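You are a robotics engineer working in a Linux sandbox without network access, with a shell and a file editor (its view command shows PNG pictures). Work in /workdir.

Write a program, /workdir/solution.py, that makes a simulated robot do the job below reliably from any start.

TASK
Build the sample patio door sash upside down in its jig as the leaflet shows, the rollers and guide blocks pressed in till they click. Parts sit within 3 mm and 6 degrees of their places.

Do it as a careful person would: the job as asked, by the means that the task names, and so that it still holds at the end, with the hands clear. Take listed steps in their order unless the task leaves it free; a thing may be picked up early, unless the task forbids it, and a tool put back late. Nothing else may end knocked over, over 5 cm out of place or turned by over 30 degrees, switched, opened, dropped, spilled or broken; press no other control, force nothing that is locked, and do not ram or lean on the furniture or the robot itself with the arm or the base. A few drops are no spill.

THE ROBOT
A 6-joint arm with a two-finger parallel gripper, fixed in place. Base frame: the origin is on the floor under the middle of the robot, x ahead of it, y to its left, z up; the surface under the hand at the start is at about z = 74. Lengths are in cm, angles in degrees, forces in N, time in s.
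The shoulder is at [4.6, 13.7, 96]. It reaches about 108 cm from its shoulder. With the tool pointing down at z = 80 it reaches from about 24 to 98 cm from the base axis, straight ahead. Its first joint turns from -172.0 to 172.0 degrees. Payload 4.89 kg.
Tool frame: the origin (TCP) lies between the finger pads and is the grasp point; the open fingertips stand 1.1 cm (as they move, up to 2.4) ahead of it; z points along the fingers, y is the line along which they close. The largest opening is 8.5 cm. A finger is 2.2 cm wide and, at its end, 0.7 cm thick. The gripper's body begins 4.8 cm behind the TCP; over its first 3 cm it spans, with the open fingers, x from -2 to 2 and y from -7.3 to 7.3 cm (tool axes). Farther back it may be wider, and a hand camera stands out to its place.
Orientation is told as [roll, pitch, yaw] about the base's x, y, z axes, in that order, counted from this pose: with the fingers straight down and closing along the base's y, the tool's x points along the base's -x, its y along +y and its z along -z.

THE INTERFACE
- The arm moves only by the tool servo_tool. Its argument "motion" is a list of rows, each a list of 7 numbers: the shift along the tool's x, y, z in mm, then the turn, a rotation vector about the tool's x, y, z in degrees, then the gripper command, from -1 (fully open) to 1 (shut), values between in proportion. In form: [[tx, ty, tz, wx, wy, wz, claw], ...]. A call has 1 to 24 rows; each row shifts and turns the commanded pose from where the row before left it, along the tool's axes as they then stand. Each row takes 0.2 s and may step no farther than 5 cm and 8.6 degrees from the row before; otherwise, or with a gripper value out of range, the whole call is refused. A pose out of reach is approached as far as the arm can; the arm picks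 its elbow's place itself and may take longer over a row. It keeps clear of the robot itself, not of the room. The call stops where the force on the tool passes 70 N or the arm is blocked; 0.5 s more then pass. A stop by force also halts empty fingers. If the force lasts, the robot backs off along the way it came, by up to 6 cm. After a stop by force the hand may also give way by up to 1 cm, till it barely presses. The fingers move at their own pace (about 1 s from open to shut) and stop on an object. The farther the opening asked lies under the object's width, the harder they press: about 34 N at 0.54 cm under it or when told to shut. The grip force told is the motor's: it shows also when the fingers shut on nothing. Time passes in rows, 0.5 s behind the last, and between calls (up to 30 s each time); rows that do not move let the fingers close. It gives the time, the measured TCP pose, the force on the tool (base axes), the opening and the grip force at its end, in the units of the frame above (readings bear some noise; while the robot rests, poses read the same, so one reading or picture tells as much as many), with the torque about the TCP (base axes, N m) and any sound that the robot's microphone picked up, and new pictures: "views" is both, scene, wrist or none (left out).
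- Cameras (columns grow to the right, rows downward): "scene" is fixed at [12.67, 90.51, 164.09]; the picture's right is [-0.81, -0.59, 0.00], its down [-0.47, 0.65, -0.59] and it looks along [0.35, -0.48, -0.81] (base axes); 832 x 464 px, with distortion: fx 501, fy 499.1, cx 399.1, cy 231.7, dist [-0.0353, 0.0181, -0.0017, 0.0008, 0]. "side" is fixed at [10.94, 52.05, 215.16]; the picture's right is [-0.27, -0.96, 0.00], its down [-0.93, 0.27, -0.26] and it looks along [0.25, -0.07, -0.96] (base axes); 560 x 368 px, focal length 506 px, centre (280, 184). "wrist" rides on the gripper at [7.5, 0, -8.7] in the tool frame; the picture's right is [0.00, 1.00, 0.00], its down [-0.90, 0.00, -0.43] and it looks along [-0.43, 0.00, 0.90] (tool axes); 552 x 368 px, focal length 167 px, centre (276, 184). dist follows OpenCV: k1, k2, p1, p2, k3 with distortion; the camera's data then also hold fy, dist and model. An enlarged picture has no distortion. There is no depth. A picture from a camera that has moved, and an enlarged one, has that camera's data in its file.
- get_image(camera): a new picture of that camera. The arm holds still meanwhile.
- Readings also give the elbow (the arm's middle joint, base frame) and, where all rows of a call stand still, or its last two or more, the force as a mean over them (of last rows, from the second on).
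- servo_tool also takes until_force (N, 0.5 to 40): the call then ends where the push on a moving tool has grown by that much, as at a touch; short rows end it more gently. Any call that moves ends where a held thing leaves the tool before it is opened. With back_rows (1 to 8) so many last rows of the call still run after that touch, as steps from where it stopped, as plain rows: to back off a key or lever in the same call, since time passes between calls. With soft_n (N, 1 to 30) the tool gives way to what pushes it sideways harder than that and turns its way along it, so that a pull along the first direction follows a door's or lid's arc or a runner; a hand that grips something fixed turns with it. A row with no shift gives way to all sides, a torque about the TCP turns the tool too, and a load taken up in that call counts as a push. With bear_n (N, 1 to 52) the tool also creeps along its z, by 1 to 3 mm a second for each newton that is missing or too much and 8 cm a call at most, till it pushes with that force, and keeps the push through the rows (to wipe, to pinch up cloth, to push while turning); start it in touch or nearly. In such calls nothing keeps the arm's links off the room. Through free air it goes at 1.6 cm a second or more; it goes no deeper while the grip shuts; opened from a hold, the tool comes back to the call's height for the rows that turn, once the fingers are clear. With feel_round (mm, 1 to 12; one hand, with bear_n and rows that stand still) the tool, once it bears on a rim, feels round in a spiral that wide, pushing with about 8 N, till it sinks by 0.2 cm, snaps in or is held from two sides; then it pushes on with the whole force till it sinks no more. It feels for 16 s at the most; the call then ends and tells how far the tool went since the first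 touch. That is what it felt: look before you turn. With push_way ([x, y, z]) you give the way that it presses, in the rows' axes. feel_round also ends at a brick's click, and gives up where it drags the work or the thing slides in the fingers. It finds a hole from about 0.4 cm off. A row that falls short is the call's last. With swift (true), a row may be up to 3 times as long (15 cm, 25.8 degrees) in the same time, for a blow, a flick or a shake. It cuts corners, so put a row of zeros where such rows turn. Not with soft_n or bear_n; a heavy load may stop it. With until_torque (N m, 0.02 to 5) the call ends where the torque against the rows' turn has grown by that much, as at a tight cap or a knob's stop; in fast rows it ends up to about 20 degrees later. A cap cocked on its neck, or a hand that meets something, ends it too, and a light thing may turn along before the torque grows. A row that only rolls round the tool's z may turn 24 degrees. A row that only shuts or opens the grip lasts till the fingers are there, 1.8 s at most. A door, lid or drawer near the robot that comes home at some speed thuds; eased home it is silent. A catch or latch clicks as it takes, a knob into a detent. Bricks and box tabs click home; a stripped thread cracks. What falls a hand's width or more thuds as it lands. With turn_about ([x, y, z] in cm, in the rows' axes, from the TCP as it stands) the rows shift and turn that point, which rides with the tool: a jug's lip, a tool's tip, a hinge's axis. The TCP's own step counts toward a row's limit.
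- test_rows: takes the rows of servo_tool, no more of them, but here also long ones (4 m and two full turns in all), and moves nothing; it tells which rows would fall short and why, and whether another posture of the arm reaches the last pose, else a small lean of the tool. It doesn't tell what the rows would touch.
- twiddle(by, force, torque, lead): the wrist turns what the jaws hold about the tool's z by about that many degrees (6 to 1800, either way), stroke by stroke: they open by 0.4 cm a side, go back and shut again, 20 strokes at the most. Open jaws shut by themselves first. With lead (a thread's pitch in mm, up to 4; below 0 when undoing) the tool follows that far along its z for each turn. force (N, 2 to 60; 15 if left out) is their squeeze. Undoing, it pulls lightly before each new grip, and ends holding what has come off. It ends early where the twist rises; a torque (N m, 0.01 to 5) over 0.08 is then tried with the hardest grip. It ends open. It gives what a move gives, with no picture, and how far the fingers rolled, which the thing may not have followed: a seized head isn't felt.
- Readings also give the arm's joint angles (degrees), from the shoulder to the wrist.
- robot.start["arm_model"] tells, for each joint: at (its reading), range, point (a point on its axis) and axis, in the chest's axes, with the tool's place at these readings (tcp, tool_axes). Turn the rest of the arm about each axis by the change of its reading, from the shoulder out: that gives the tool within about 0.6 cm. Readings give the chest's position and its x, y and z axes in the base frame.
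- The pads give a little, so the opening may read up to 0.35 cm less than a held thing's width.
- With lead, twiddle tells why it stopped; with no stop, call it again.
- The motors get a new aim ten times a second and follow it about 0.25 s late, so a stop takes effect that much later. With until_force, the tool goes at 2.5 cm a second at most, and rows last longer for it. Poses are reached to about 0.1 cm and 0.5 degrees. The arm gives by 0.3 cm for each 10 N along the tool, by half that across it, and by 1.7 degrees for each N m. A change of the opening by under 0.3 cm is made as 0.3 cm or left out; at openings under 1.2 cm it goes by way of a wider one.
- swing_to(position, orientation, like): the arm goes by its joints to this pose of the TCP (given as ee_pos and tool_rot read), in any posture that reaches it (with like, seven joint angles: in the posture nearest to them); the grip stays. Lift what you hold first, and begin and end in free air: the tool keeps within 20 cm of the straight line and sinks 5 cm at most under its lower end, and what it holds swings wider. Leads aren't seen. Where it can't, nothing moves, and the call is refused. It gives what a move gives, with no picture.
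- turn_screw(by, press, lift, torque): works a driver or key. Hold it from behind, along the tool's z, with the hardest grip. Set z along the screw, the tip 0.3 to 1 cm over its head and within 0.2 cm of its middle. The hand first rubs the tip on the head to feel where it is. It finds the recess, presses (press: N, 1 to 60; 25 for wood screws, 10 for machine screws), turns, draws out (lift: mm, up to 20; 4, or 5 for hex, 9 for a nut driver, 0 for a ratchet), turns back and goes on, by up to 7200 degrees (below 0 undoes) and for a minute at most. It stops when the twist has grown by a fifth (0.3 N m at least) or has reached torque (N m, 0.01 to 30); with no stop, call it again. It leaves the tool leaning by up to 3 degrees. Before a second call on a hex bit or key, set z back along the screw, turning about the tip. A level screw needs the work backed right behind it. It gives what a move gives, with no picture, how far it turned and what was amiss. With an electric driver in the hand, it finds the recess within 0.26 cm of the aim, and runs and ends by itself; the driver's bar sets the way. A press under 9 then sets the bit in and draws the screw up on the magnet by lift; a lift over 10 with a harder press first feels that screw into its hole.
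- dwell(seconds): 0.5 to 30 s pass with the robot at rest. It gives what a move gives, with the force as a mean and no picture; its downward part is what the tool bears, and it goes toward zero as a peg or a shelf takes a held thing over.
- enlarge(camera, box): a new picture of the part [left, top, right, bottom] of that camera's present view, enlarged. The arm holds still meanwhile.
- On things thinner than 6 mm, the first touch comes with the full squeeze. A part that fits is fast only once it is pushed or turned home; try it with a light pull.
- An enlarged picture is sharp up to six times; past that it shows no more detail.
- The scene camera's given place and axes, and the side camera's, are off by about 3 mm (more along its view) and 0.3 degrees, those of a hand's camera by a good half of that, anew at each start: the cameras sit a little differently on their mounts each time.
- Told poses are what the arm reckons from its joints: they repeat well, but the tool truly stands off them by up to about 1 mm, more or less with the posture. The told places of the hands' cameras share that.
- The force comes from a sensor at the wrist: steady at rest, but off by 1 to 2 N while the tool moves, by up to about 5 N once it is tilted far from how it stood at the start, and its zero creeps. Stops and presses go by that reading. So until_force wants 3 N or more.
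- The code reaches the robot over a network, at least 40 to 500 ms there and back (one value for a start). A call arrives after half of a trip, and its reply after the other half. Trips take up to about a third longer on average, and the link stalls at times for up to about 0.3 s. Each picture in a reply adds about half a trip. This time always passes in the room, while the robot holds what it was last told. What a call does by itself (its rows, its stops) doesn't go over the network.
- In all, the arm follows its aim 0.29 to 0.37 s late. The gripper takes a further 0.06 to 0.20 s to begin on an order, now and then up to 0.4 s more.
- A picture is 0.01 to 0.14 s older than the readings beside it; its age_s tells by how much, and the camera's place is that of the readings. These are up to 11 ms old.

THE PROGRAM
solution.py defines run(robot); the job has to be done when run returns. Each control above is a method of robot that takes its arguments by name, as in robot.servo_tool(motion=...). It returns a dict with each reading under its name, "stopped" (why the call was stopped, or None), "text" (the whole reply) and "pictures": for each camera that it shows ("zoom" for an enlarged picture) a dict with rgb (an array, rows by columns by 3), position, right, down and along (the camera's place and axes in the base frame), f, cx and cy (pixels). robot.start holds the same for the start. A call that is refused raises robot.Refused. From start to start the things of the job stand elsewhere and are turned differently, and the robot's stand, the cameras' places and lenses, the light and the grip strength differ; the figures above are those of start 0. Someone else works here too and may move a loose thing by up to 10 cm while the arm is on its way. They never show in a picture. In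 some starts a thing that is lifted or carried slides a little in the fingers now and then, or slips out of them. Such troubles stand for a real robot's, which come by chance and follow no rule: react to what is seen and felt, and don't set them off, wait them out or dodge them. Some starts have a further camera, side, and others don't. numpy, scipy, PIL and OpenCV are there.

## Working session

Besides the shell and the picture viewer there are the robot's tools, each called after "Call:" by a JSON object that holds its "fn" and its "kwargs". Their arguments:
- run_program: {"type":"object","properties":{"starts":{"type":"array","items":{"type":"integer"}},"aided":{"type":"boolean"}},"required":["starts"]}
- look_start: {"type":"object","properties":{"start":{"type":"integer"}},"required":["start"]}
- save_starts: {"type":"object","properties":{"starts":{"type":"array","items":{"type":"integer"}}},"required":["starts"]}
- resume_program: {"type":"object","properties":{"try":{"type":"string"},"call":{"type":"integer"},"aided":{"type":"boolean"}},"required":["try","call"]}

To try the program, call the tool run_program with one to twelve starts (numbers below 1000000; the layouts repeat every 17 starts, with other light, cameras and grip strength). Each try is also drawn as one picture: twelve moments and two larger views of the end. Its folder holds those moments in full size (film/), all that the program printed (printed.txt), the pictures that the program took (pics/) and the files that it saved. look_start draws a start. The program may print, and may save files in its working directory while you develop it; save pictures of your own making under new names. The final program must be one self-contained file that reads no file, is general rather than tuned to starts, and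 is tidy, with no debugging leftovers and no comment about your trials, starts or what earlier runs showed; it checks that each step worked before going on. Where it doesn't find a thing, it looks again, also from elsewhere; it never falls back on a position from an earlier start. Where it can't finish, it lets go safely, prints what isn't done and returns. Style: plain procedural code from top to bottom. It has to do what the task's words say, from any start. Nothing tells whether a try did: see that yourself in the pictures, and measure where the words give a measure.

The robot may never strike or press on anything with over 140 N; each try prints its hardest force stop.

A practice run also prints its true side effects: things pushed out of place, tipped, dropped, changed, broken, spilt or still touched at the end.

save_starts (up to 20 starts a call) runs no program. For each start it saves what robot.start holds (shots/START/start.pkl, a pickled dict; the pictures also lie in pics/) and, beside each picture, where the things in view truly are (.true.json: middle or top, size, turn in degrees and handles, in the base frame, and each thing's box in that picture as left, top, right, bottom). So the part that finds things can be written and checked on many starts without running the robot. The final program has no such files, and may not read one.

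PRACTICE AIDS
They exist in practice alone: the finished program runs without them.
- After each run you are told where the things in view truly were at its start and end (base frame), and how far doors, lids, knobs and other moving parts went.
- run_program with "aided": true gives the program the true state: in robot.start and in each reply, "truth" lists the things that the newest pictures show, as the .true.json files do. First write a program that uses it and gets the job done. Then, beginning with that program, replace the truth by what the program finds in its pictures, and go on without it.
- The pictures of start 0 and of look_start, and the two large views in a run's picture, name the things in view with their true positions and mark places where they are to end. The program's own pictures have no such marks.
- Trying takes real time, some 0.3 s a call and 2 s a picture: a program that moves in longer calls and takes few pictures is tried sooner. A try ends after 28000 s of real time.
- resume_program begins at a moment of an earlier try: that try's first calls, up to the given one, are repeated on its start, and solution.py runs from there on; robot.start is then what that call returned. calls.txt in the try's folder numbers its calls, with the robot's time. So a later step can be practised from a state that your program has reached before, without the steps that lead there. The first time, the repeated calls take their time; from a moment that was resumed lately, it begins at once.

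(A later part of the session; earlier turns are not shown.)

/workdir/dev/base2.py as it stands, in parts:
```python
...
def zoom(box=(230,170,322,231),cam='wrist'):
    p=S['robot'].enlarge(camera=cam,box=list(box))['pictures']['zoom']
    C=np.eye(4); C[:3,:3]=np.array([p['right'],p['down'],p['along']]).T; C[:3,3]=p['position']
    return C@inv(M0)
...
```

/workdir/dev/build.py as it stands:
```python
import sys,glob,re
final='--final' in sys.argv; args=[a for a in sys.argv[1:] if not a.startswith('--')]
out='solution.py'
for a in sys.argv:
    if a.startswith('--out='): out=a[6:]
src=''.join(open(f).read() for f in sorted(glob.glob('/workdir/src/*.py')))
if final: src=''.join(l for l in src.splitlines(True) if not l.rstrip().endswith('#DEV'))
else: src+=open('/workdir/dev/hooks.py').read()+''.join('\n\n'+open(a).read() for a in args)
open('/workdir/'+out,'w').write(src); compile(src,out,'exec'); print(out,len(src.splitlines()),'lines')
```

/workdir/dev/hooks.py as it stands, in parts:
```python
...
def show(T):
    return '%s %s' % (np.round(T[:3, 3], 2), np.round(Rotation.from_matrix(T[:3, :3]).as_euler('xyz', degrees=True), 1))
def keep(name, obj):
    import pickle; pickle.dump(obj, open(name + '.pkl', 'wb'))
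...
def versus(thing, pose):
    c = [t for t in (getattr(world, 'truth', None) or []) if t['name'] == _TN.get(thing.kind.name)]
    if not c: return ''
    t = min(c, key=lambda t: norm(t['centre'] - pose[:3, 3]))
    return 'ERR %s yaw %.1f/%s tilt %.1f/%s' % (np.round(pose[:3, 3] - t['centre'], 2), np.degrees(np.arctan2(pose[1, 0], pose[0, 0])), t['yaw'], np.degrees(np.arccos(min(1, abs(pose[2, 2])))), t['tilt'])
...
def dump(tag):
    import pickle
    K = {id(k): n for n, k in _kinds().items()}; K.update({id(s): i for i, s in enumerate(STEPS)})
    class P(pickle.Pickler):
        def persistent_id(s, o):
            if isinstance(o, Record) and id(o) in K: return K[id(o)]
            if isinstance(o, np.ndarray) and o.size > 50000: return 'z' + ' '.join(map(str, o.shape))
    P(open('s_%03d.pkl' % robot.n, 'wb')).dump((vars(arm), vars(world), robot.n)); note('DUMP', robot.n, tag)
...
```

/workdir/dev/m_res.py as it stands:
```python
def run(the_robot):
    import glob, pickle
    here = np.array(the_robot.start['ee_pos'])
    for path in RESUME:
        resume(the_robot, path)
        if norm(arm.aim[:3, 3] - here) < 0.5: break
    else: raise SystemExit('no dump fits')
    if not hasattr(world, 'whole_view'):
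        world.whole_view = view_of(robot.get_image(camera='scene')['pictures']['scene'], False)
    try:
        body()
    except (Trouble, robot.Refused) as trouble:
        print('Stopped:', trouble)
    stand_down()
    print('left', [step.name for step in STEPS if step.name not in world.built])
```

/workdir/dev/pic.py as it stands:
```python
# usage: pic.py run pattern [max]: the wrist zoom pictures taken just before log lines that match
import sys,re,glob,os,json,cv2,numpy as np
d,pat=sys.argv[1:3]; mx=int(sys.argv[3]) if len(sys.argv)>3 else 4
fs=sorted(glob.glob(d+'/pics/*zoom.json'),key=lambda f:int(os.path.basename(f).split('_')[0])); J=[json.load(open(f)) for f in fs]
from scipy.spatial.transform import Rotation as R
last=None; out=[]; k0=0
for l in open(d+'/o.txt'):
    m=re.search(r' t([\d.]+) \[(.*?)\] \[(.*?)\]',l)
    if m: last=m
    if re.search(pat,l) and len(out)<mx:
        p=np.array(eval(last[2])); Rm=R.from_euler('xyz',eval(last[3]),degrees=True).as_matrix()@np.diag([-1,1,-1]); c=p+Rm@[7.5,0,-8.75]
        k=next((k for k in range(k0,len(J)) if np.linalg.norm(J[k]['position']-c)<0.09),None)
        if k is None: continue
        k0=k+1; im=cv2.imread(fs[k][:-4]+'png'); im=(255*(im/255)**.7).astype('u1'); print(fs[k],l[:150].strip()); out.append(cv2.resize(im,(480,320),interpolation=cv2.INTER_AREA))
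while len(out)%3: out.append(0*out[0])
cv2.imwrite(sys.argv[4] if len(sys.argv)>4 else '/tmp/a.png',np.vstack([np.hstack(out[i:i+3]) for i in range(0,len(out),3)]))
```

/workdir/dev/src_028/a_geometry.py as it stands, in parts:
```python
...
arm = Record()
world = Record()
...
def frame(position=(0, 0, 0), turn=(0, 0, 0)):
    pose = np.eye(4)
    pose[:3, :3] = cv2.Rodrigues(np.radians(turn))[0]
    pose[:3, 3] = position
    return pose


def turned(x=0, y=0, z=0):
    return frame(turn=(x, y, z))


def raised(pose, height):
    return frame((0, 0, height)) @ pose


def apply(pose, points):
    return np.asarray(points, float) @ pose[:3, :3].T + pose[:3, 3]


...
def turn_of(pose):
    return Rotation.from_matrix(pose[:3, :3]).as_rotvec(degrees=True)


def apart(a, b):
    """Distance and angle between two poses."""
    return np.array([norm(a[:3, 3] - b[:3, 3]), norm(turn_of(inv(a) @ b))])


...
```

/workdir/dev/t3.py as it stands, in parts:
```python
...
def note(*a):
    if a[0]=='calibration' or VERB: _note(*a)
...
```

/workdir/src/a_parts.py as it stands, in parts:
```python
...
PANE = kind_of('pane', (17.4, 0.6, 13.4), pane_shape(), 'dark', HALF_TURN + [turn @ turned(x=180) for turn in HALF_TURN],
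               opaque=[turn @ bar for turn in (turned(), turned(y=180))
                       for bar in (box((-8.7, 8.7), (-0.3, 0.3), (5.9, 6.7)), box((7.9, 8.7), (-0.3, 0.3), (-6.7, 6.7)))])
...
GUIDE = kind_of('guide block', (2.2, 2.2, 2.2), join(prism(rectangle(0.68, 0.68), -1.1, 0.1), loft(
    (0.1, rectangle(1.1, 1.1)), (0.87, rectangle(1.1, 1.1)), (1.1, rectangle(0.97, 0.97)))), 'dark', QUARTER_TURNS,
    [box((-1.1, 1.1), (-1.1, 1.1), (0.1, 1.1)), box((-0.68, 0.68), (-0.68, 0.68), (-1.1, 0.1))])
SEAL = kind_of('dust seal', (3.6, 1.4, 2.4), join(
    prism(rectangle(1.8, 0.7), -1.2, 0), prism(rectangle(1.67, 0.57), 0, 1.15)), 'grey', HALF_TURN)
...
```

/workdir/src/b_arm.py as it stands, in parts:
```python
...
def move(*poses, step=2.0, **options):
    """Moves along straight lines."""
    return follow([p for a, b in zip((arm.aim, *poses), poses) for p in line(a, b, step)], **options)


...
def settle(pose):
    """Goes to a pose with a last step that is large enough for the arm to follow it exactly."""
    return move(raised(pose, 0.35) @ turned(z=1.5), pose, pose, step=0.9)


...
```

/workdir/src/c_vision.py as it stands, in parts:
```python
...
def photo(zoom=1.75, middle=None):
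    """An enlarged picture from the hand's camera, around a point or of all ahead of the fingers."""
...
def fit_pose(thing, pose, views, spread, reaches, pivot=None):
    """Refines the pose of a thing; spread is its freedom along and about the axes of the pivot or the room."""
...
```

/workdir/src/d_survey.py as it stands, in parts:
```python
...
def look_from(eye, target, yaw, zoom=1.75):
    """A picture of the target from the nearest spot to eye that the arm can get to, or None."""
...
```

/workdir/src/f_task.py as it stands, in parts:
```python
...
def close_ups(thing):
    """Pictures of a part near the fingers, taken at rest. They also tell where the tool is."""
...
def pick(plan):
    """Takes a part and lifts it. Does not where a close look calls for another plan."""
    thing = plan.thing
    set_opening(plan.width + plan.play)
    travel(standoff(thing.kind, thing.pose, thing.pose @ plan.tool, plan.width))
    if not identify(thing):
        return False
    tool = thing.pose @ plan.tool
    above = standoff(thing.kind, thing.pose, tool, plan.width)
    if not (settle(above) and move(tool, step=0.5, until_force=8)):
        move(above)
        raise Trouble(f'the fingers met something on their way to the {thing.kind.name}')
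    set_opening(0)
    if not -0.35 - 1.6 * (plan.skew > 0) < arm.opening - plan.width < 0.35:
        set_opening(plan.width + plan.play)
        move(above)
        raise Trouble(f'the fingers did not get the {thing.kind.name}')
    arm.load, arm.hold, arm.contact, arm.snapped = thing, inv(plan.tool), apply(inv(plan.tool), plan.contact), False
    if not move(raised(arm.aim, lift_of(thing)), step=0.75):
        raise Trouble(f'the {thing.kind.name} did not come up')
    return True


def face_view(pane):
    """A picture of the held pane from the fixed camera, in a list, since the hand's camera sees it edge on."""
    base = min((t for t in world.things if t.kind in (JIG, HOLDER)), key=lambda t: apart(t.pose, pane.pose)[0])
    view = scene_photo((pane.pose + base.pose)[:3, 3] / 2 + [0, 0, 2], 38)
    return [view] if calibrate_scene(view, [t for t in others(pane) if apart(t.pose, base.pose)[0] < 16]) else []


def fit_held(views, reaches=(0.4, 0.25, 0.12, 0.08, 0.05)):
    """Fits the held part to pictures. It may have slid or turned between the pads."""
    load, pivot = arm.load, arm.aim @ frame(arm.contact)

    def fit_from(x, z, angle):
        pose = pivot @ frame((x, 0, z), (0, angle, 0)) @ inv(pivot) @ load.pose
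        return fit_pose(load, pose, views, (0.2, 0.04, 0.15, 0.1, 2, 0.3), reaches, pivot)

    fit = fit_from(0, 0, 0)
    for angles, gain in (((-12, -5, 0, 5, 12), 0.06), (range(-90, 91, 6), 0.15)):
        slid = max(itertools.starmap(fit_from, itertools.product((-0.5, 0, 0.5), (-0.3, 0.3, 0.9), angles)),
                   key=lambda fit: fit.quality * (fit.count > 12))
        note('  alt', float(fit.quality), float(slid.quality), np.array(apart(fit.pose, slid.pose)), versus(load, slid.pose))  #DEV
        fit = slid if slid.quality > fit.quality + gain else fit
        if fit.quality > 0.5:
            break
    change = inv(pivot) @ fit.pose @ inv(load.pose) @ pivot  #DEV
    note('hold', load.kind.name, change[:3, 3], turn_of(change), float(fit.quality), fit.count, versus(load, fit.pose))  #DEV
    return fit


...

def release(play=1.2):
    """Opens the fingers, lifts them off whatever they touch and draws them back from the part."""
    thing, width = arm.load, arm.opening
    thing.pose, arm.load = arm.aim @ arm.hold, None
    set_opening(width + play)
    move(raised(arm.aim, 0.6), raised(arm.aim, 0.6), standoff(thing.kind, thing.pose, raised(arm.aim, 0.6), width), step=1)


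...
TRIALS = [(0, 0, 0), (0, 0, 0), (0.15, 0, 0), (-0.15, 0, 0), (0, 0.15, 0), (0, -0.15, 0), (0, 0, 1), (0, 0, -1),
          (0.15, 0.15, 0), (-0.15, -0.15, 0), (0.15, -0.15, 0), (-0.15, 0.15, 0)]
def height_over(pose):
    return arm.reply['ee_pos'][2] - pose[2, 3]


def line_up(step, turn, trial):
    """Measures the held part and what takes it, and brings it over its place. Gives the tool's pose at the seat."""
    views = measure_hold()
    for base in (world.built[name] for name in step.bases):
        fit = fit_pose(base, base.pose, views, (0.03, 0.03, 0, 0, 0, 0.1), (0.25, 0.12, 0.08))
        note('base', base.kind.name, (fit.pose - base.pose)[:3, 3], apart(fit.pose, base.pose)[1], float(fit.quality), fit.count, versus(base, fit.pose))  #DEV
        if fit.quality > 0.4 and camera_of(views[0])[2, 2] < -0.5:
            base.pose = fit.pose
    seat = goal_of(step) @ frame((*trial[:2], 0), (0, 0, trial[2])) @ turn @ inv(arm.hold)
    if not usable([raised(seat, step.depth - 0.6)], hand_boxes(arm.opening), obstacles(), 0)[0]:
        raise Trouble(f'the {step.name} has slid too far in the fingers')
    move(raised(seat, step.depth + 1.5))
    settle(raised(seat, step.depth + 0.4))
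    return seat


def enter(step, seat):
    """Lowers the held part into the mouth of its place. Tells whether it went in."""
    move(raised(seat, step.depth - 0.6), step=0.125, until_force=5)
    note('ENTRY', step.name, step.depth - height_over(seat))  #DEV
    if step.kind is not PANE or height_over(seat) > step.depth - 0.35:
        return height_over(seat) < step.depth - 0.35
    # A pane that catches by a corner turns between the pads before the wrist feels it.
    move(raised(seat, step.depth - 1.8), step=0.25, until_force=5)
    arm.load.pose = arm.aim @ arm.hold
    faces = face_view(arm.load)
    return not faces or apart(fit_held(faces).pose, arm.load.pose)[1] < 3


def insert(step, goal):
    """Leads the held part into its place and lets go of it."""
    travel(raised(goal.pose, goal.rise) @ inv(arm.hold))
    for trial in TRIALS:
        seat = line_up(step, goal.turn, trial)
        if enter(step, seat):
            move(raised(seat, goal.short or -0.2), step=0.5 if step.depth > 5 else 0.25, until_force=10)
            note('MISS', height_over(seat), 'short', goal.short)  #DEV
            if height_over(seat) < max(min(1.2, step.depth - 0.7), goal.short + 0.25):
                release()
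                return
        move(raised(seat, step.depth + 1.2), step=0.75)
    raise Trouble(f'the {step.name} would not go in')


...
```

View /tmp/a.png

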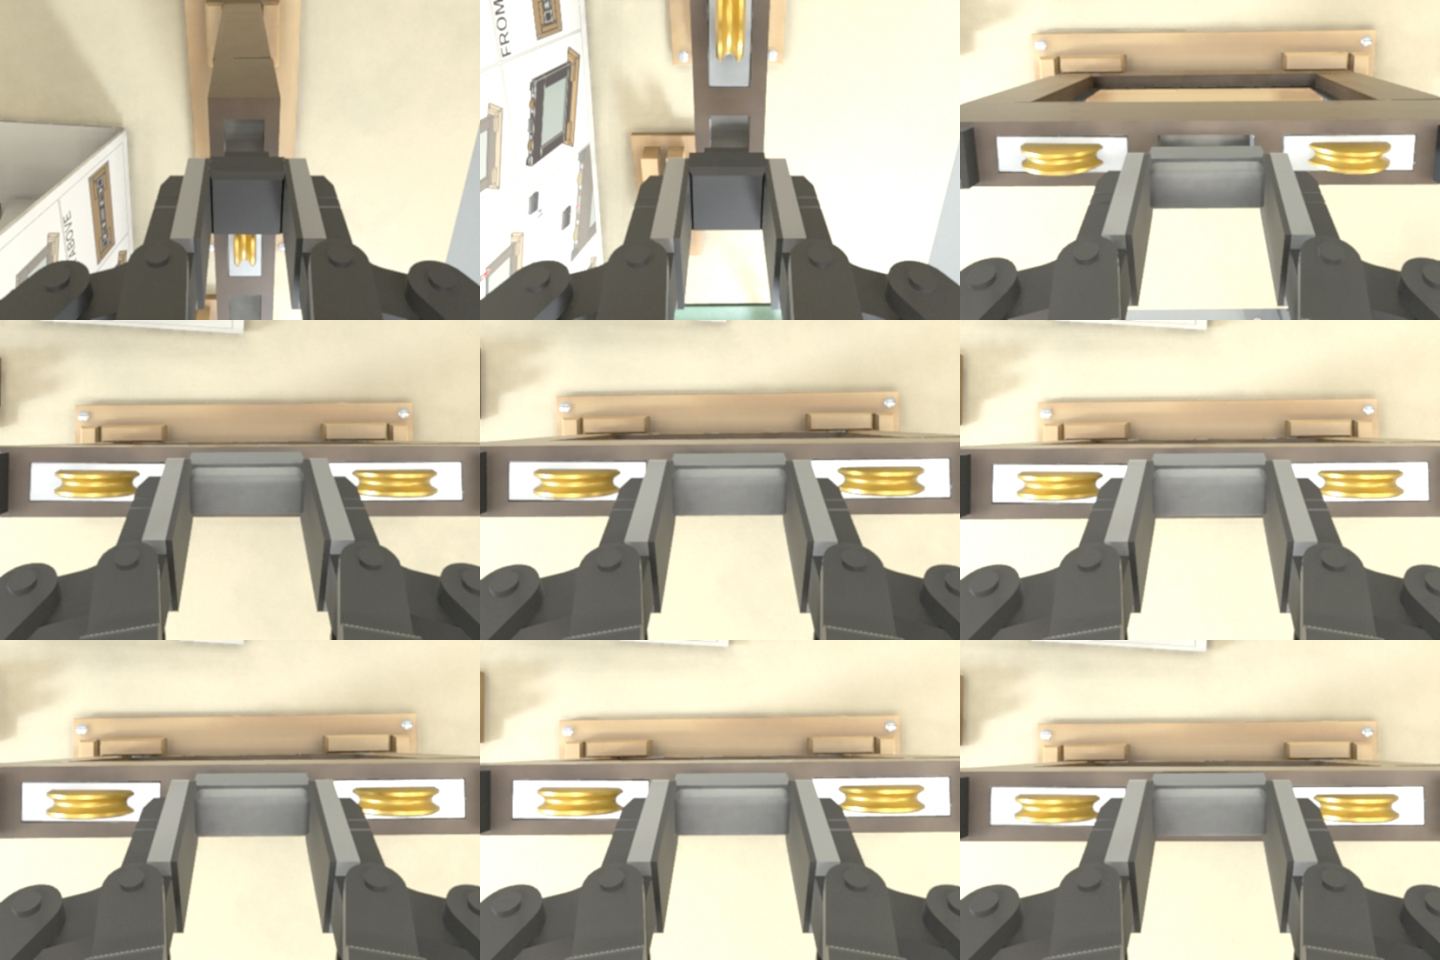

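```bash
cd /workdir && grep -hE "placed (dust|first guide|second guide)" runs/02[6-9]*/o.txt runs/03*/o.txt | sed -e 's/  */ /g' | cut -c1-170 | awk '{$1="";print}' | sort | head -60; grep -hE "PRESS dust" runs/02[6-9]*/o.txt runs/03*/o.txt | cut -c1-60
```

```text
 placed dust seal [ 0.02 -0.03 0.92] [-0.46 -0.01 -0.28] 0.60 92 ERR [-0.03 -0.02 0.88] yaw 89.4/-90.0 tilt 0.5/0
 placed dust seal [-0.03 0.02 0.04] [-0.23 -0.03 -0.09] 0.59 80 ERR [ 0.04 -0.1 -0.01] yaw 89.5/90.0 tilt 0.2/0
 placed dust seal [-0.03 0.06 0.67] [ 0.69 0.09 -0.33] 0.69 91 ERR [ 0.01 -0.09 0.64] yaw 90.3/-90.0 tilt 0.7/0
 placed dust seal [-0.06 -0.03 0.04] [-0.01 -0.06 -0.08] 0.69 84 ERR [-0.03 0.06 0.05] yaw 90.0/-90.0 tilt 0.1/0
 placed dust seal [-0.06 -0.04 -0. ] [-0.12 -0.08 -0.19] 0.57 72 ERR [ 0.02 0.01 -0.03] yaw 89.9/90.0 tilt 0.1/0
 placed dust seal [0.01 0.03 0.07] [-0.01 0.09 -0.17] 0.58 84 ERR [-0.04 0.08 0.03] yaw 90.0/-90.0 tilt 0.1/0
 placed dust seal [0.02 0. 0.92] [-0.26 0.03 0.22] 0.58 92 ERR [ 0.02 -0.04 0.9 ] yaw 90.1/90.0 tilt 0.3/0
 placed dust seal [0.02 0.02 0.12] [ 0.05 -0.28 0.09] 0.80 78 ERR [-0.15 0.02 0.1 ] yaw 90.5/-90.0 tilt 0.3/0
 placed dust seal [0.29 0.03 1.13] [ 0.39 0.02 -0.07] 0.62 76 ERR [ 0.52 -0.03 0.49] yaw 89.5/-90.0 tilt 0.4/60
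 placed first guide block [ 0. -0.03 0.21] [-0.1 -0.09 -0.03] 0.80 78 ERR [-0.1 -0.03 0.09] yaw 90.3/-180.0 tilt 0.1/0
 placed first guide block [-0.01 0.02 0.09] [-0.03 0.13 0.04] 0.43 78 ERR [-0.11 -0.05 -0.05] yaw 89.6/180.0 tilt 0.1/0
 placed first guide block [-0.01 0.02 0.2 ] [-0.03 0.13 0.1 ] 0.58 78 ERR [ 0.07 -0.06 0.06] yaw 90.7/-89.0 tilt 0.1/0
 placed first guide block [-0.03 -0.01 0.23] [ 0.01 -0.11 0.18] 0.81 78 ERR [ 0.01 -0.07 0.08] yaw 89.8/-90.0 tilt 0.1/0
 placed first guide block [-0.04 -0.03 0.19] [ 0.15 -0.15 0.31] 0.75 78 ERR [-0.01 0.08 0.09] yaw 90.5/91.0 tilt 0.2/0
 placed first guide block [-0.09 -0. 0.68] [-0.1 0.02 0.05] 0.38 78 ERR [-0.05 0.12 0.55] yaw 90.2/2.0 tilt 0.1/0
 placed first guide block [-0.1 -0. 0.18] [-0.12 0.01 -0.05] 0.42 78 ERR [-0.06 0.16 0.04] yaw 90.1/-180.0 tilt 0.1/0
 placed first guide block [-0.11 0.02 0.14] [-0.16 0.14 -0.02] 0.56 78 ERR [-0.16 -0.05 0.03] yaw 89.8/-90.0 tilt 0.2/0
 placed first guide block [-0.11 0.03 0.16] [-0.18 0.13 0.04] 0.51 78 ERR [-0.07 -0.04 0.03] yaw 90.2/-90.0 tilt 0.2/0
 placed first guide block [-0.11 0.04 0.28] [-0.08 0.19 -0.06] 0.48 78 ERR [-0.23 -0.11 0.15] yaw 89.7/-90.0 tilt 0.2/0
 placed second guide block [ 0.01 -0. 0.17] [-0.01 -0.19 -0.08] 0.60 78 ERR [ 0.08 -0.1 0.01] yaw 89.6/-1.0 tilt 0.2/0
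 placed second guide block [-0. 0.01 0.17] [ 0.05 0.16 -0.1 ] 0.67 78 ERR [-0.01 0.15 0.03] yaw 90.1/180.0 tilt 0.2/0
 placed second guide block [-0. 0.02 0.17] [ 0.15 -0.06 -0.49] 0.72 78 ERR [-0.04 0.01 0.06] yaw 89.9/89.0 tilt 0.2/0
 placed second guide block [-0.02 -0.03 0.17] [ 0.02 -0.19 0.33] 0.81 78 ERR [-0.04 -0.01 0.08] yaw 90.4/1.0 tilt 0.2/0
 placed second guide block [-0.02 0.03 0.09] [-0.04 0.21 0.09] 0.64 78 ERR [-0.1 -0.07 -0.06] yaw 89.7/-180.0 tilt 0.2/0
 placed second guide block [-0.09 0.05 0.19] [-0.05 0.26 -0.06] 0.62 78 ERR [-0.22 -0.07 0.05] yaw 89.7/180.0 tilt 0.3/0
 placed second guide block [-0.13 -0. 0.05] [-0.16 -0.19 0. ] 0.40 81 ERR [-0.08 -0.03 -0.08] yaw 90.2/-90.0 tilt 0.2/0
 placed second guide block [-0.13 -0.05 0.11] [-0.18 -0.12 -0.09] 0.44 81 ERR [-0.08 0.03 -0.02] yaw 90.1/-90.0 tilt 0.2/0
 placed second guide block [0. 0.02 0.17] [-0.01 0.22 0.2 ] 0.89 72 ERR [ 0. -0.17 0.03] yaw 90.8/-89.0 tilt 0.2/0
 placed second guide block [0. 0.04 0.2 ] [-0.18 0.15 0.67] 0.72 78 ERR [-0.05 -0.02 0.09] yaw 90.5/2.0 tilt 0.2/0
[72] PRESS dust seal 7 -0.14
[74] PRESS dust seal 7 -0.03
[84] PRESS dust seal 7 0.02
[172] PRESS dust seal 7 0.14 [63.43 32.44 97.97] [180.    0.
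```

```bash
cd /workdir && for f in runs/02[6-9]*/o.txt runs/03*/o.txt; do grep -E "hold |ENTRY" $f | awk '/hold /{h=$0} /ENTRY/{if ($NF<0.35) print FILENAME, h, "=>", $NF}' | sed -e 's/  */ /g' | cut -c1-170; done; grep -hE "ENTRY" runs/02[6-9]*/o.txt runs/03*/o.txt | wc -l
```

```text
- [39] hold corner peg [0.12 0. 0.02] [-0. 9.7 0.04] 0.65 58 ERR [-0.02 0.47 0.06] yaw 90.3/90.0 tilt 9.9/0 => -0.25
- [41] hold corner peg [ 0.23 0. -0.13] [-0. 12.1 0.02] 0.66 56 ERR [ 0.01 0.4 -0.1 ] yaw 90.8/90.0 tilt 12.2/3 => 0.24
- [42] hold corner peg [ 0.05 0. -0.06] [-0. 0.76 0.02] 0.67 56 ERR [-0.03 0.43 -0.07] yaw 90.4/90.0 tilt 0.7/10 => -0.23
- [92] hold roller [-0.01 0.01 0.05] [ 0. -0.06 -0.01] 0.72 174 ERR [0.09 0.12 0.19] yaw -90.3/-91.0 tilt 0.5/1 => -1.34
- [94] hold roller [-0.12 -0. 0. ] [ 0.02 0.57 -0.29] 0.72 174 ERR [0.03 0.14 0.2 ] yaw -89.8/-90.0 tilt 0.7/1 => -1.29
- [95] hold roller [-0.17 -0. 0.04] [0. 0.6 0.05] 0.73 172 ERR [0.09 0.09 0.23] yaw -90.3/-91.0 tilt 0.4/0 => -1.30
- [97] hold roller [-0.17 -0. 0.01] [ 0.01 -0.01 -0.1 ] 0.72 170 ERR [0.14 0.1 0.23] yaw -89.9/-90.0 tilt 1.4/1 => -1.44
- [99] hold roller [-0.02 -0. 0.01] [0. 0.09 0.09] 0.74 168 ERR [0.15 0.05 0.27] yaw -89.9/-90.0 tilt 1.7/2 => -1.43
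- [100] hold roller [-0.06 0. 0.01] [ 0. -0.57 0.06] 0.76 166 ERR [0.1 0.12 0.24] yaw -90.0/-90.0 tilt 0.6/1 => -1.51
- [102] hold roller [-0. 0. 0.] [ 0. 0.01 -0.02] 0.75 166 ERR [0.15 0.09 0.2 ] yaw -90.1/-90.0 tilt 0.2/0 => -1.47
- [104] hold roller [ 0. 0. -0.] [ 0.01 -0.02 -0. ] 0.76 166 ERR [0.11 0.05 0.17] yaw -89.3/-89.0 tilt 2.0/2 => -1.47
- [105] hold roller [-0.03 -0. 0. ] [ 0. -0.06 0.03] 0.74 166 ERR [0.14 0.1 0.26] yaw -91.0/-91.0 tilt 0.2/0 => -1.41
- [107] hold roller [-0.04 -0. -0. ] [ 0.01 -0.3 0.03] 0.76 166 ERR [0.12 0.13 0.22] yaw -90.3/-90.0 tilt 2.1/2 => -1.48
- [108] hold roller [-0.01 0. 0. ] [-0. 0.11 0.16] 0.75 166 ERR [0.17 0.11 0.22] yaw -90.3/-90.0 tilt 0.3/0 => -1.47
- [110] hold roller [-0.02 -0. 0.01] [ 0.02 0.11 -0.18] 0.76 166 ERR [0.16 0.08 0.23] yaw -90.3/-90.0 tilt 0.2/0 => -1.47
- [118] hold roller [-0.08 0.01 0.11] [0. 0.22 0.04] 0.78 174 ERR [0.12 0.11 0.15] yaw -90.0/-90.0 tilt 0.4/0 => -1.46
- [119] hold roller [-0. 0. 0.] [0. 0. 0.] 0.78 174 ERR [0.1 0.07 0.18] yaw -90.1/-90.0 tilt 0.4/0 => -1.47
- [121] hold roller [-0.01 -0. -0. ] [ 0.01 -0.31 -0.14] 0.73 174 ERR [0.15 0.05 0.22] yaw -90.2/-90.0 tilt 0.3/0 => -1.35
- [122] hold roller [-0.1 -0. 0. ] [ 0.01 0.46 -0.17] 0.78 172 ERR [0.14 0.06 0.21] yaw -90.2/-90.0 tilt 1.4/1 => -1.44
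- [124] hold roller [-0.01 0. 0. ] [-0. -0.04 0.13] 0.74 172 ERR [0.08 0.1 0.23] yaw -90.2/-90.0 tilt 0.3/0 => -1.34
- [125] hold roller [-0.12 0. 0. ] [ 0.01 -1.11 -0.08] 0.81 172 ERR [0.12 0.12 0.23] yaw -90.3/-90.0 tilt 2.6/3 => -1.20
- [127] hold roller [-0.25 -0. 0.02] [0. 0.89 0.06] 0.75 166 ERR [0.1 0.03 0.19] yaw -90.3/-90.0 tilt 1.0/1 => -1.48
- [128] hold roller [-0.01 0. 0.01] [-0. -0.27 0.14] 0.74 166 ERR [0.13 0.13 0.25] yaw -89.1/-89.0 tilt 0.6/0 => -1.50
- [130] hold roller [-0. -0. 0.01] [0. 0.03 0.01] 0.74 166 ERR [0.17 0.1 0.21] yaw -91.3/-91.0 tilt 0.4/1 => -1.46
- [131] hold roller [ 0. 0. -0.01] [ 0.01 0.03 -0.07] 0.75 166 ERR [0.15 0.09 0.24] yaw -90.0/-90.0 tilt 1.9/2 => -1.49
- [133] hold roller [-0. 0. 0.01] [ 0.01 0.02 -0.02] 0.75 166 ERR [0.13 0.06 0.25] yaw -90.0/-90.0 tilt 0.3/0 => -1.44
- [134] hold roller [-0.06 -0. 0.01] [ 0.01 0.4 -0.08] 0.74 166 ERR [0.13 0.07 0.24] yaw -90.3/-90.0 tilt 0.4/0 => -1.50
- [140] hold roller [-0.06 0.01 0.08] [ 0.01 -0.29 -0.09] 0.76 174 ERR [0.09 0.13 0.15] yaw -90.2/-91.0 tilt 0.4/0 => -1.18
- [141] hold roller [-0.29 -0. 0.02] [0.01 0.36 0.01] 0.77 170 ERR [0.08 0.13 0.17] yaw -90.3/-90.0 tilt 1.6/2 => -1.49
- [142] hold roller [ 0. 0. -0.] [ 0.01 0.03 -0.15] 0.73 171 ERR [0.15 0.1 0.2 ] yaw -90.3/-90.0 tilt 0.2/0 => -1.44
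- [143] hold roller [-0.01 -0. 0.01] [ 0.01 0.04 -0.04] 0.78 170 ERR [0.04 0.09 0.25] yaw -89.9/-90.0 tilt 1.9/2 => -1.46
- [144] hold roller [-0.02 0. 0.01] [-0. 0.14 0.11] 0.75 170 ERR [0.06 0.04 0.22] yaw -90.3/-90.0 tilt 0.4/1 => -1.46
- [144] hold roller [-0. 0. -0.01] [ 0.01 -0. -0.05] 0.78 170 ERR [0.12 0.11 0.23] yaw -89.9/-90.0 tilt 1.7/2 => -1.43
- [145] hold roller [-0.05 -0. 0.02] [ 0.01 0.49 -0.02] 0.75 168 ERR [0.17 0.09 0.22] yaw -90.1/-90.0 tilt 1.3/1 => -1.43
- [146] hold roller [-0.06 0. -0.02] [ 0.01 -0.01 -0.01] 0.72 170 ERR [0.08 0.15 0.15] yaw -89.2/-89.0 tilt 0.1/0 => -1.48
- [147] hold roller [ 0. 0. -0.01] [ 0.01 -0.09 -0.02] 0.72 170 ERR [0.11 0.11 0.2 ] yaw -91.1/-91.0 tilt 0.3/0 => -1.44
- [148] hold roller [-0.01 -0. 0.02] [0.01 0.13 0.01] 0.72 170 ERR [0.12 0.11 0.27] yaw -90.3/-90.0 tilt 1.3/1 => -1.45
- [150] hold roller [-0.06 -0.01 0.04] [-0.01 0.31 0.21] 0.73 166 ERR [0.14 0.07 0.26] yaw -90.3/-90.0 tilt 0.4/0 => -1.46
- [152] hold roller [-0.03 0. -0.01] [ 0.01 0.32 -0.14] 0.74 166 ERR [0.19 0.12 0.23] yaw -90.3/-90.0 tilt 0.6/1 => -1.43
- [29] hold corner peg [ 0.16 -0.01 0.04] [-0. 9.75 0.01] 0.63 60 ERR [-0.03 0.41 0.05] yaw 90.3/90.0 tilt 9.9/0 => -0.31
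- [31] hold pane [-0.53 -0.02 -0.32] [ -0. -12.34 0.04] 0.32 31 ERR [-0.23 -6.38 -1.65] yaw 90.1/-92.0 tilt 12.3/63 => 0.04
- [160] hold roller [-0.06 -0.04 0.1 ] [-0. 0.05 0.12] 0.78 192 ERR [ 0.06 -0.02 -0.05] yaw 89.7/89.0 tilt 0.4/0 => -0.05
- [167] hold dust seal [-0.17 -0.03 0.12] [ -0. -13.21 -0.11] 0.73 60 ERR [-0.36 -0.08 -0.16] yaw -90.5/-90.0 tilt 13.4/0 => 0.28
- [168] hold dust seal [ 0.13 -0.03 -0.27] [ 0.01 1.76 -0.08] 0.69 80 ERR [-0.34 -0.03 0.03] yaw -90.2/-90.0 tilt 2.0/14 => -0.03
- [169] hold dust seal [-0.09 -0.06 0.2 ] [ 0. -1.16 -0.09] 0.82 83 ERR [-0.31 0.02 -0.18] yaw -90.5/-90.0 tilt 1.3/12 => 0.18
- [169] hold dust seal [ 0.13 -0.04 -0.26] [-0. 1. -0.01] 0.78 84 ERR [-0.3 0.12 0.19] yaw -90.4/-90.0 tilt 0.9/13 => -0.30
- [170] hold dust seal [-0.13 0.01 0.22] [-0. -0.88 -0.05] 0.86 82 ERR [-0.3 0.05 -0.12] yaw -90.5/-90.0 tilt 0.8/12 => 0.17
- [171] hold dust seal [-0.06 0.01 0.11] [ 0. 0.12 -0.04] 0.84 83 ERR [-0.28 0.1 -0.25] yaw -90.4/-90.0 tilt 0.1/13 => 0.23
- [171] hold dust seal [-0.02 0.02 0.02] [-0.01 0.14 0.02] 0.83 83 ERR [-0.29 0.03 -0.18] yaw -90.1/-90.0 tilt 0.3/13 => 0.29
- [76] hold guide block [ 0.2 -0.01 -0.24] [-0. 2.27 0.01] 0.72 100 ERR [0.06 0.02 0.17] yaw -0.5/0.0 tilt 2.2/0 => -0.19
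- [77] hold guide block [ 0.05 -0. -0.06] [-0.01 0.65 -0.03] 0.73 100 ERR [0.02 0.11 0.17] yaw -0.0/0.0 tilt 0.7/2 => -0.24
249
```

```bash
cd /workdir && rm -rf dev/src_031 && cp -r src dev/src_031 && python3 - <<'E'
import re
p='src/f_task.py'; s=open(p).read()
a=s.index('def fit_held('); b=s.index('def release(')
s=s[:a]+'''def fit_held(views, wide=False):
    """Fits the held part to pictures. It may have slid between the pads, and where it fits badly or wide is set, turned.

    A guide block or the seal shows too little of itself to tell more than its shift to the side.
    """
    load, pivot = arm.load, arm.aim @ frame(arm.contact)
    small = load.kind in (GUIDE, SEAL)
    freedom = (0.05, 0.01, 0, 0, 0, 0) if small else (0.2, 0.04, 0.15, 0.1, 2, 0.3)

    def fit_from(x, z, angle):
        pose = pivot @ frame((x, 0, z), (0, angle, 0)) @ inv(pivot) @ load.pose
        return fit_pose(load, pose, views, freedom, (0.4, 0.25, 0.12, 0.08, 0.05)[small:], pivot)

    fit = fit_from(0, 0, 0)
    for angles, gain, enough in (([0], 0.06, 0.45 + wide), ((-12, -5, 5, 12), 0.06, 0.5), (range(-90, 91, 6), 0.15, 0)):
        slid = max(itertools.starmap(fit_from, itertools.product((-0.5, 0, 0.5), [0] if small else (0, 0.4, 0.9), angles)),
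                   key=lambda fit: fit.quality * (fit.count > 12))
        note('  alt', float(fit.quality), float(slid.quality), np.array(apart(fit.pose, slid.pose)), versus(load, slid.pose))  #DEV
        fit = slid if slid.quality > fit.quality + gain else fit
        if small or fit.quality > enough:
            break
    change = inv(pivot) @ fit.pose @ inv(load.pose) @ pivot  #DEV
    note('hold', load.kind.name, change[:3, 3], turn_of(change), float(fit.quality), fit.count, versus(load, fit.pose), 'prior', versus(load, load.pose)[:26])  #DEV
    return fit


def measure_hold(wide=False, sag=0):
    """Finds how the part lies in the fingers now, if it hangs lower by sag. Gives the pictures from the hand's camera."""
    load = arm.load
    load.pose = arm.aim @ arm.hold
    views = close_ups(load)
    faces = face_view(load) if load.kind is PANE else []
    if faces or load.kind is not PANE:
        load.pose = raised(arm.aim @ arm.grip, -sag)
        load.pose = fit_held(views + faces, wide).pose
    arm.hold = inv(arm.aim) @ load.pose
    return views


'''+s[b:]
s=s.replace("""    arm.load, arm.hold, arm.contact, arm.snapped = thing, inv(plan.tool), apply(inv(plan.tool), plan.contact), False
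""","""    arm.hold = arm.grip = inv(plan.tool)
    arm.load, arm.contact, arm.snapped = thing, apply(arm.grip, plan.contact), False
""")
s=s.replace('''def line_up(step, turn, trial):
    """Measures the held part and what takes it, and brings it over its place. Gives the tool's pose at the seat."""
    views = measure_hold()
''','''def line_up(step, turn, trial, views):
    """Measures what takes the held part, and brings that over its place. Gives the tool's pose at the seat."""
''')
s=s.replace("""    move(raised(seat, step.depth + 1.5))
    settle(raised(seat, step.depth + 0.4))
""","""    move(raised(seat, step.depth + 1.5))
    settle(raised(seat, step.depth + 0.8))
""")
s=s.replace("apart(fit_held(faces).pose","apart(fit_held(faces, wide=True).pose")
s=s.replace('''    for trial in TRIALS:
        seat = line_up(step, goal.turn, trial)
''','''    sag = 0
    for count, trial in enumerate(TRIALS):
        seat = line_up(step, goal.turn, trial, measure_hold(count % 2, sag))
''')
s=s.replace('''                return
        move(raised(seat, step.depth + 1.2), step=0.75)
''','''                return
        if step.kind in (GUIDE, SEAL):
            sag = np.clip(sag + height_over(seat) - step.depth, 0, 0.8)
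        move(raised(seat, step.depth + 1.5), step=0.75)
''')
open(p,'w').write(s)
E
grep -n "ENTRY\|MISS" runs/028_start34/o.txt | tail -12; python3 dev/pic.py runs/028_start34 'placed (dust|first guide|first roller)' 3 /tmp/a.png;  python3 dev/pic.py runs/031_start41 'placed (dust|first guide|first roller)' 3 /tmp/b.png; python3 -c "
import cv2,numpy as np
cv2.imwrite('/tmp/a.png',np.vstack([cv2.imread('/tmp/a.png'),cv2.imread('/tmp/b.png')]))"
```

```text
248:[37] ENTRY second stile (0, 0, 0) 0.62
250:[37] MISS 0.11 short 0
274:[38] ENTRY pane (0, 0, 0) 0.57
277:[38] MISS 0.35 short 0
301:[39] ENTRY first upper peg (0, 0, 0) 0.56
303:[39] MISS -0.01 short 0
329:[40] ENTRY second upper peg (0, 0, 0) 0.61
331:[40] MISS -0.07 short 0
356:[41] ENTRY roller rail (0, 0, 0) 0.56
358:[41] MISS -0.01 short 0
440:[53] ENTRY first roller (0, 0, 0) 0.58
442:[53] MISS 0.60 short 0.60
runs/028_start34/pics/423_zoom.json [53] placed first roller [-0.    0.03  0.15] [-0.12 -0.22  0.11] 0.81 78 ERR [-0.18  0.01  0.02] yaw 89.8/-90.0 tilt 0.2/0
runs/031_start41/pics/670_zoom.json [151] placed first roller [0.03 0.01 0.26] [0.12 0.22 0.18] 0.86 86 ERR [-0.11  0.04  0.12] yaw 89.7/90.0 tilt 0.3/0
runs/031_start41/pics/769_zoom.json [162] placed first guide block [-0.01  0.02  0.09] [-0.03  0.13  0.04] 0.43 78 ERR [-0.11 -0.05 -0.05] yaw 89.6/180.0 tilt 0.1/0
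runs/031_start41/pics/866_zoom.json [172] placed dust seal [0.29 0.03 1.13] [ 0.39  0.02 -0.07] 0.62 76 ERR [ 0.52 -0.03  0.49] yaw 89.5/-90.0 tilt 0.4/60
```

View /tmp/a.png

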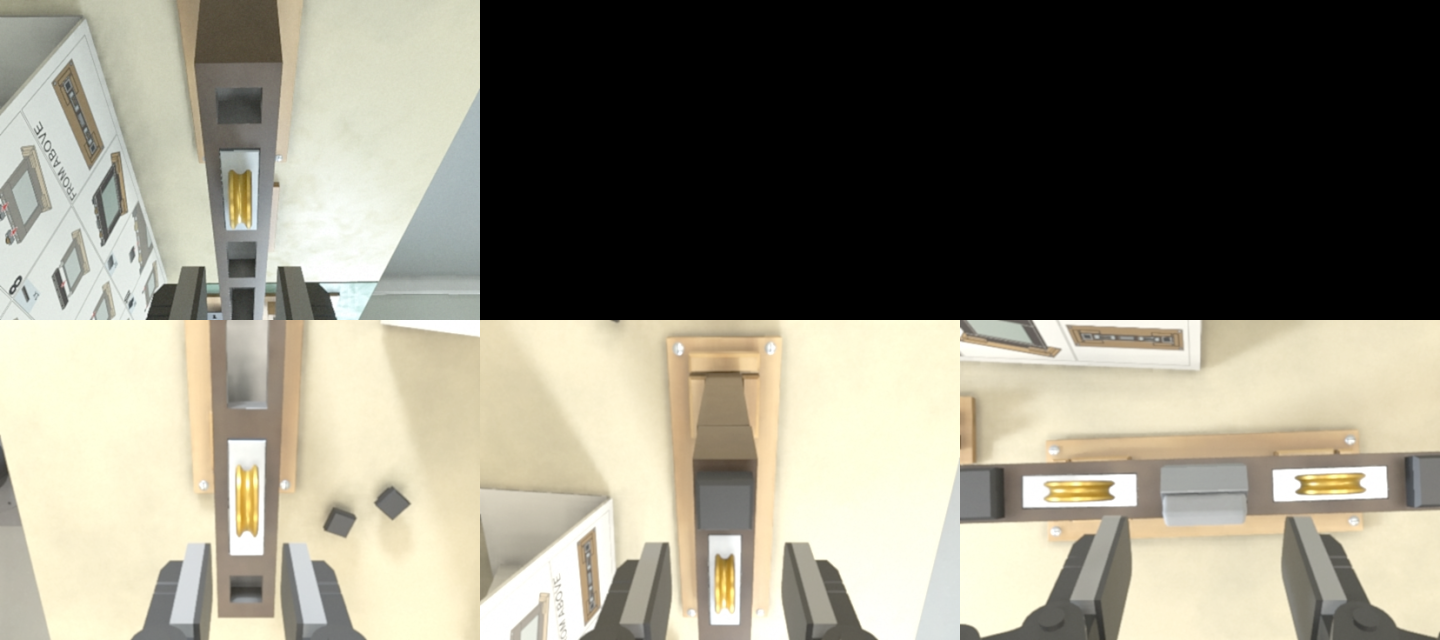

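```bash
cd /workdir && for r in 031_start41 028_start42 028_start45 028_start47 031_start44; do echo $r $(grep -E "DUMP.*(roller rail|second roller|second guide|dust)" runs/$r/o.txt | cut -d' ' -f3- | tr '\n' ';') $(wc -l < runs/$r/calls.txt); done; ls runs/028_start42/*.pkl | tail -3
cat > dev/m_side.py <<'E'
import glob
RESUME = sorted(glob.glob('/workdir/runs/031_start41/s_*.pkl'))[-1:] + sorted(glob.glob('/workdir/runs/028_start4[257]/s_*.pkl'))[::-1]
def body():
    top = apply(world.built['roller rail'].pose, (0, 0, 2.2))
    out = []
    for eye in ([-19, -9, 11], [-19, 9, 11], [-14, 0, 18]):
        v = look_from(top + eye, top, 0)
        note('eye', eye, v and show(v.told))
        if v:
            out.append([v] + [photo(4, apply(world.built['roller rail'].pose, (x, 0, 2.6))) for x in (-7.5, 0, 7.5)])
    keep('side', out); dump('side')
E
python3 dev/build.py dev/m_res.py dev/m_side.py
```

```text
031_start41 397 roller rail;688 second roller;740 second guide block;808 dust seal; 809
028_start42 222 roller rail;280 second roller;362 second guide block;383 dust seal; 384
028_start45 289 roller rail;394 second roller;448 second guide block;475 dust seal; 476
028_start47 315 roller rail;373 second roller;428 second guide block;449 dust seal; 450
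031_start44 256 roller rail;377 second roller;644 second guide block;698 dust seal; 699
runs/028_start42/s_335.pkl
runs/028_start42/s_362.pkl
runs/028_start42/s_383.pkl
solution.py 1903 lines
```

Call:
{"fn": "resume_program", "kwargs": {"try": "031_start41", "call": 808, "aided": true}}

```text
start 41: the program ran to its end; ended at 1643 s after 16 calls; force stops 0; side effects: none; picture: runs/032_start41/film.png
truly, at the start (base frame, cm): head rail middle [50.1, 59.4, 75.6], turned -87.0 degrees; corner peg middle [56.0, 55.6, 76.5], turned -33.0 degrees; corner peg middle [55.6, 64.6, 76.5], turned 164.0 degrees; corner peg middle [55.6, 38.6, 76.5], turned -144.0 degrees; corner peg middle [54.3, 43.8, 76.5], turned 27.0 degrees; sash stile middle [48.3, 21.2, 80.0], turned 82.0 degrees; sash stile middle [47.8, 4.9, 80.0], turned 86.0 degrees; acrylic pane middle [68.8, 60.0, 81.5], turned -90.0 degrees; roller rail middle [54.2, 21.8, 76.2], turned -86.0 degrees; dust seal middle [67.1, -4.8, 75.2], turned 165.0 degrees; sash roller middle [47.5, 14.9, 74.7], turned -167.0 degrees; guide block middle [76.5, 17.8, 75.1], turned 139.0 degrees; sash roller middle [70.0, 7.9, 74.7], turned 115.0 degrees; guide block middle [72.0, 15.9, 75.1], turned 159.0 degrees; oil bottle middle [72.0, -14.3, 78.9], turned -90.0 degrees; track brush middle [68.7, -20.3, 78.3], turned -90.0 degrees
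truly, at the end (base frame, cm): head rail middle [63.5, 32.5, 76.4], turned -90.0 degrees; corner peg middle [63.6, 42.4, 77.9], turned 0.0 degrees; corner peg middle [63.5, 22.5, 89.9], turned 180.0 degrees; corner peg middle [63.6, 42.4, 89.9], turned 0.0 degrees; corner peg middle [63.5, 22.6, 77.9], turned 1.0 degrees; sash stile middle [63.5, 22.5, 84.0], turned 91.0 degrees; sash stile middle [63.6, 42.4, 84.0], turned -90.0 degrees; acrylic pane middle [63.6, 32.4, 83.9], turned -90.0 degrees; roller rail middle [63.5, 32.5, 92.2], turned -90.0 degrees; dust seal middle [63.2, 32.5, 95.0], turned -90.0 degrees; sash roller middle [63.6, 38.0, 93.9], turned 89.0 degrees; guide block middle [63.5, 22.6, 94.3], turned 180.0 degrees; sash roller middle [63.5, 27.0, 93.9], turned 90.0 degrees; guide block middle [63.6, 42.4, 94.3], turned -180.0 degrees; leaflet middle [81.8, 53.0, 88.7], turned -94.0 degrees
left []
```

Call:
{"fn": "resume_program", "kwargs": {"try": "028_start42", "call": 383, "aided": true}}

```text
start 42: the program ran to its end; ended at 816 s after 16 calls; force stops 0; side effects: none; picture: runs/033_start42/film.png
truly, at the start (base frame, cm): head rail middle [64.2, 58.8, 75.6], turned -91.0 degrees; corner peg middle [68.6, 72.0, 76.5], turned -116.0 degrees; corner peg middle [56.0, 59.4, 76.5], turned -29.0 degrees; corner peg middle [81.2, 48.8, 76.5], turned -17.0 degrees; corner peg middle [77.3, 73.8, 76.5], turned 136.0 degrees; sash stile middle [86.1, 25.0, 80.0], turned 151.0 degrees; sash stile middle [74.9, 9.8, 80.0], turned -147.0 degrees; acrylic pane middle [75.8, 62.3, 81.5], turned -99.0 degrees; roller rail middle [62.5, 34.3, 76.2], turned -103.0 degrees; dust seal middle [57.9, 19.3, 75.2],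 turned -143.0 degrees; sash roller middle [84.7, 3.1, 74.7], turned 137.0 degrees; guide block middle [87.4, 13.0, 75.1], turned 103.0 degrees; sash roller middle [80.6, 17.7, 74.7], turned 109.0 degrees; guide block middle [57.0, 13.6, 75.1], turned -40.0 degrees; track brush middle [78.7, -15.3, 78.3], turned -90.0 degrees; oil bottle middle [82.0, -9.3, 78.9], turned -90.0 degrees
truly, at the end (base frame, cm): head rail middle [73.5, 37.6, 76.4], turned -90.0 degrees; corner peg middle [73.6, 27.6, 89.9], turned -90.0 degrees; corner peg middle [73.5, 47.5, 77.9], turned -90.0 degrees; corner peg middle [73.5, 27.7, 77.9], turned -1.0 degrees; corner peg middle [73.5, 47.5, 89.9], turned 90.0 degrees; sash stile middle [73.5, 47.5, 84.0], turned -90.0 degrees; sash stile middle [73.6, 27.6, 84.0], turned 89.0 degrees; acrylic pane middle [73.6, 37.6, 83.9], turned -90.0 degrees; roller rail middle [73.6, 37.6, 92.2], turned -90.0 degrees; dust seal middle [73.6, 37.5, 94.4], turned -90.0 degrees; sash roller middle [73.6, 43.1, 93.9], turned 90.0 degrees; guide block middle [73.6, 27.7, 94.3], turned 91.0 degrees; sash roller middle [73.6, 32.1, 93.9], turned 90.0 degrees; guide block middle [73.6, 47.5, 94.3], turned 1.0 degrees; leaflet middle [92.0, 58.7, 88.7], turned -91.0 degrees
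left []
```

Call:
{"fn": "resume_program", "kwargs": {"try": "028_start45", "call": 289, "aided": true}}

```text
start 45: the program ran to its end; ended at 620 s after 16 calls; force stops 0; side effects: none; picture: runs/034_start45/film.png
truly, at the start (base frame, cm): head rail middle [54.1, 70.6, 75.6], turned -91.0 degrees; corner peg middle [66.6, 79.9, 76.5], turned 123.0 degrees; corner peg middle [77.2, 55.6, 76.5], turned 80.0 degrees; corner peg middle [49.4, 59.4, 76.5], turned -90.0 degrees; corner peg middle [71.9, 81.1, 76.5], turned 69.0 degrees; sash stile middle [61.6, 7.3, 80.0], turned 117.0 degrees; sash stile middle [90.8, 34.0, 80.0], turned 66.0 degrees; acrylic pane middle [63.6, 68.2, 81.5], turned -122.0 degrees; roller rail middle [55.7, 44.8, 76.2], turned -106.0 degrees; dust seal middle [56.2, 11.2, 75.2], turned 8.0 degrees; sash roller middle [70.9, 21.4, 74.7], turned -61.0 degrees; guide block middle [62.1, 20.4, 75.1], turned -2.0 degrees; sash roller middle [81.0, 37.1, 74.7], turned 100.0 degrees; guide block middle [72.8, 15.4, 75.1], turned -70.0 degrees; oil bottle middle [77.0, -4.3, 78.9], turned -90.0 degrees
truly, at the end (base frame, cm): head rail middle [68.5, 42.5, 76.4], turned -90.0 degrees; corner peg middle [68.5, 32.6, 89.9], turned 0.0 degrees; corner peg middle [68.5, 32.6, 77.9], turned 90.0 degrees; corner peg middle [68.5, 52.4, 77.9], turned -90.0 degrees; corner peg middle [68.5, 52.4, 89.9], turned 180.0 degrees; sash stile middle [68.5, 32.6, 84.0], turned 90.0 degrees; sash stile middle [68.5, 52.4, 84.0], turned -90.0 degrees; acrylic pane middle [68.5, 42.6, 83.9], turned -90.0 degrees; roller rail middle [68.5, 42.5, 92.2], turned -90.0 degrees; dust seal middle [56.2, 11.2, 75.2],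 turned 8.0 degrees; sash roller middle [70.9, 21.4, 74.7], turned -61.0 degrees; guide block middle [62.1, 20.4, 75.1], turned -2.0 degrees; sash roller middle [81.0, 37.1, 74.7], turned 100.0 degrees; guide block middle [72.8, 15.4, 75.1], turned -70.0 degrees; leaflet middle [87.7, 63.4, 88.7], turned -90.0 degrees
left ['first roller', 'second roller', 'first guide block', 'second guide block', 'dust seal']
```

```bash
cd /workdir && grep -h eye runs/03[234]_*/o.txt | cut -c1-120; python3 - <<'E'
import cv2,glob,numpy as np
rows=[]
for d in ('032_start41','033_start42','034_start45'):
    fs=sorted(glob.glob(f'/workdir/runs/{d}/pics/*zoom.png'))[-12:]
    print(d,len(fs))
    ims=[cv2.resize(cv2.imread(f),(400,267),interpolation=cv2.INTER_AREA) for f in fs[:4]]
    rows.append(np.hstack(ims))
cv2.imwrite('/tmp/a.png',np.vstack(rows))
E
```

```text
[2] eye [-19, -9, 11] [ 44.37  23.5  105.25] [ 94.7 -22.5 103. ]
[2] eye [-19, 9, 11] [ 44.41  41.39 105.36] [94.8 22.3 77.2]
[2] eye [-14, 0, 18] [ 49.46  32.38 112.29] [117.   -0.2  90.1]
[65] eye [-19, -9, 11] [ 54.67  28.62 105.39] [ 94.5 -22.3 102.9]
[65] eye [-19, 9, 11] [ 54.67  46.64 105.39] [94.5 22.3 76.8]
[65] eye [-14, 0, 18] [ 59.7   37.57 112.37] [116.6   0.2  90. ]
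[39] eye [-19, -9, 11] [ 49.57  33.38 105.29] [ 94.3 -22.6 103.1]
[39] eye [-19, 9, 11] [ 49.64  51.38 105.36] [94.6 21.9 76.8]
[39] eye [-14, 0, 18] [ 54.53  42.33 112.35] [116.5  -0.3  89.7]
032_start41 12
033_start42 12
034_start45 12
```

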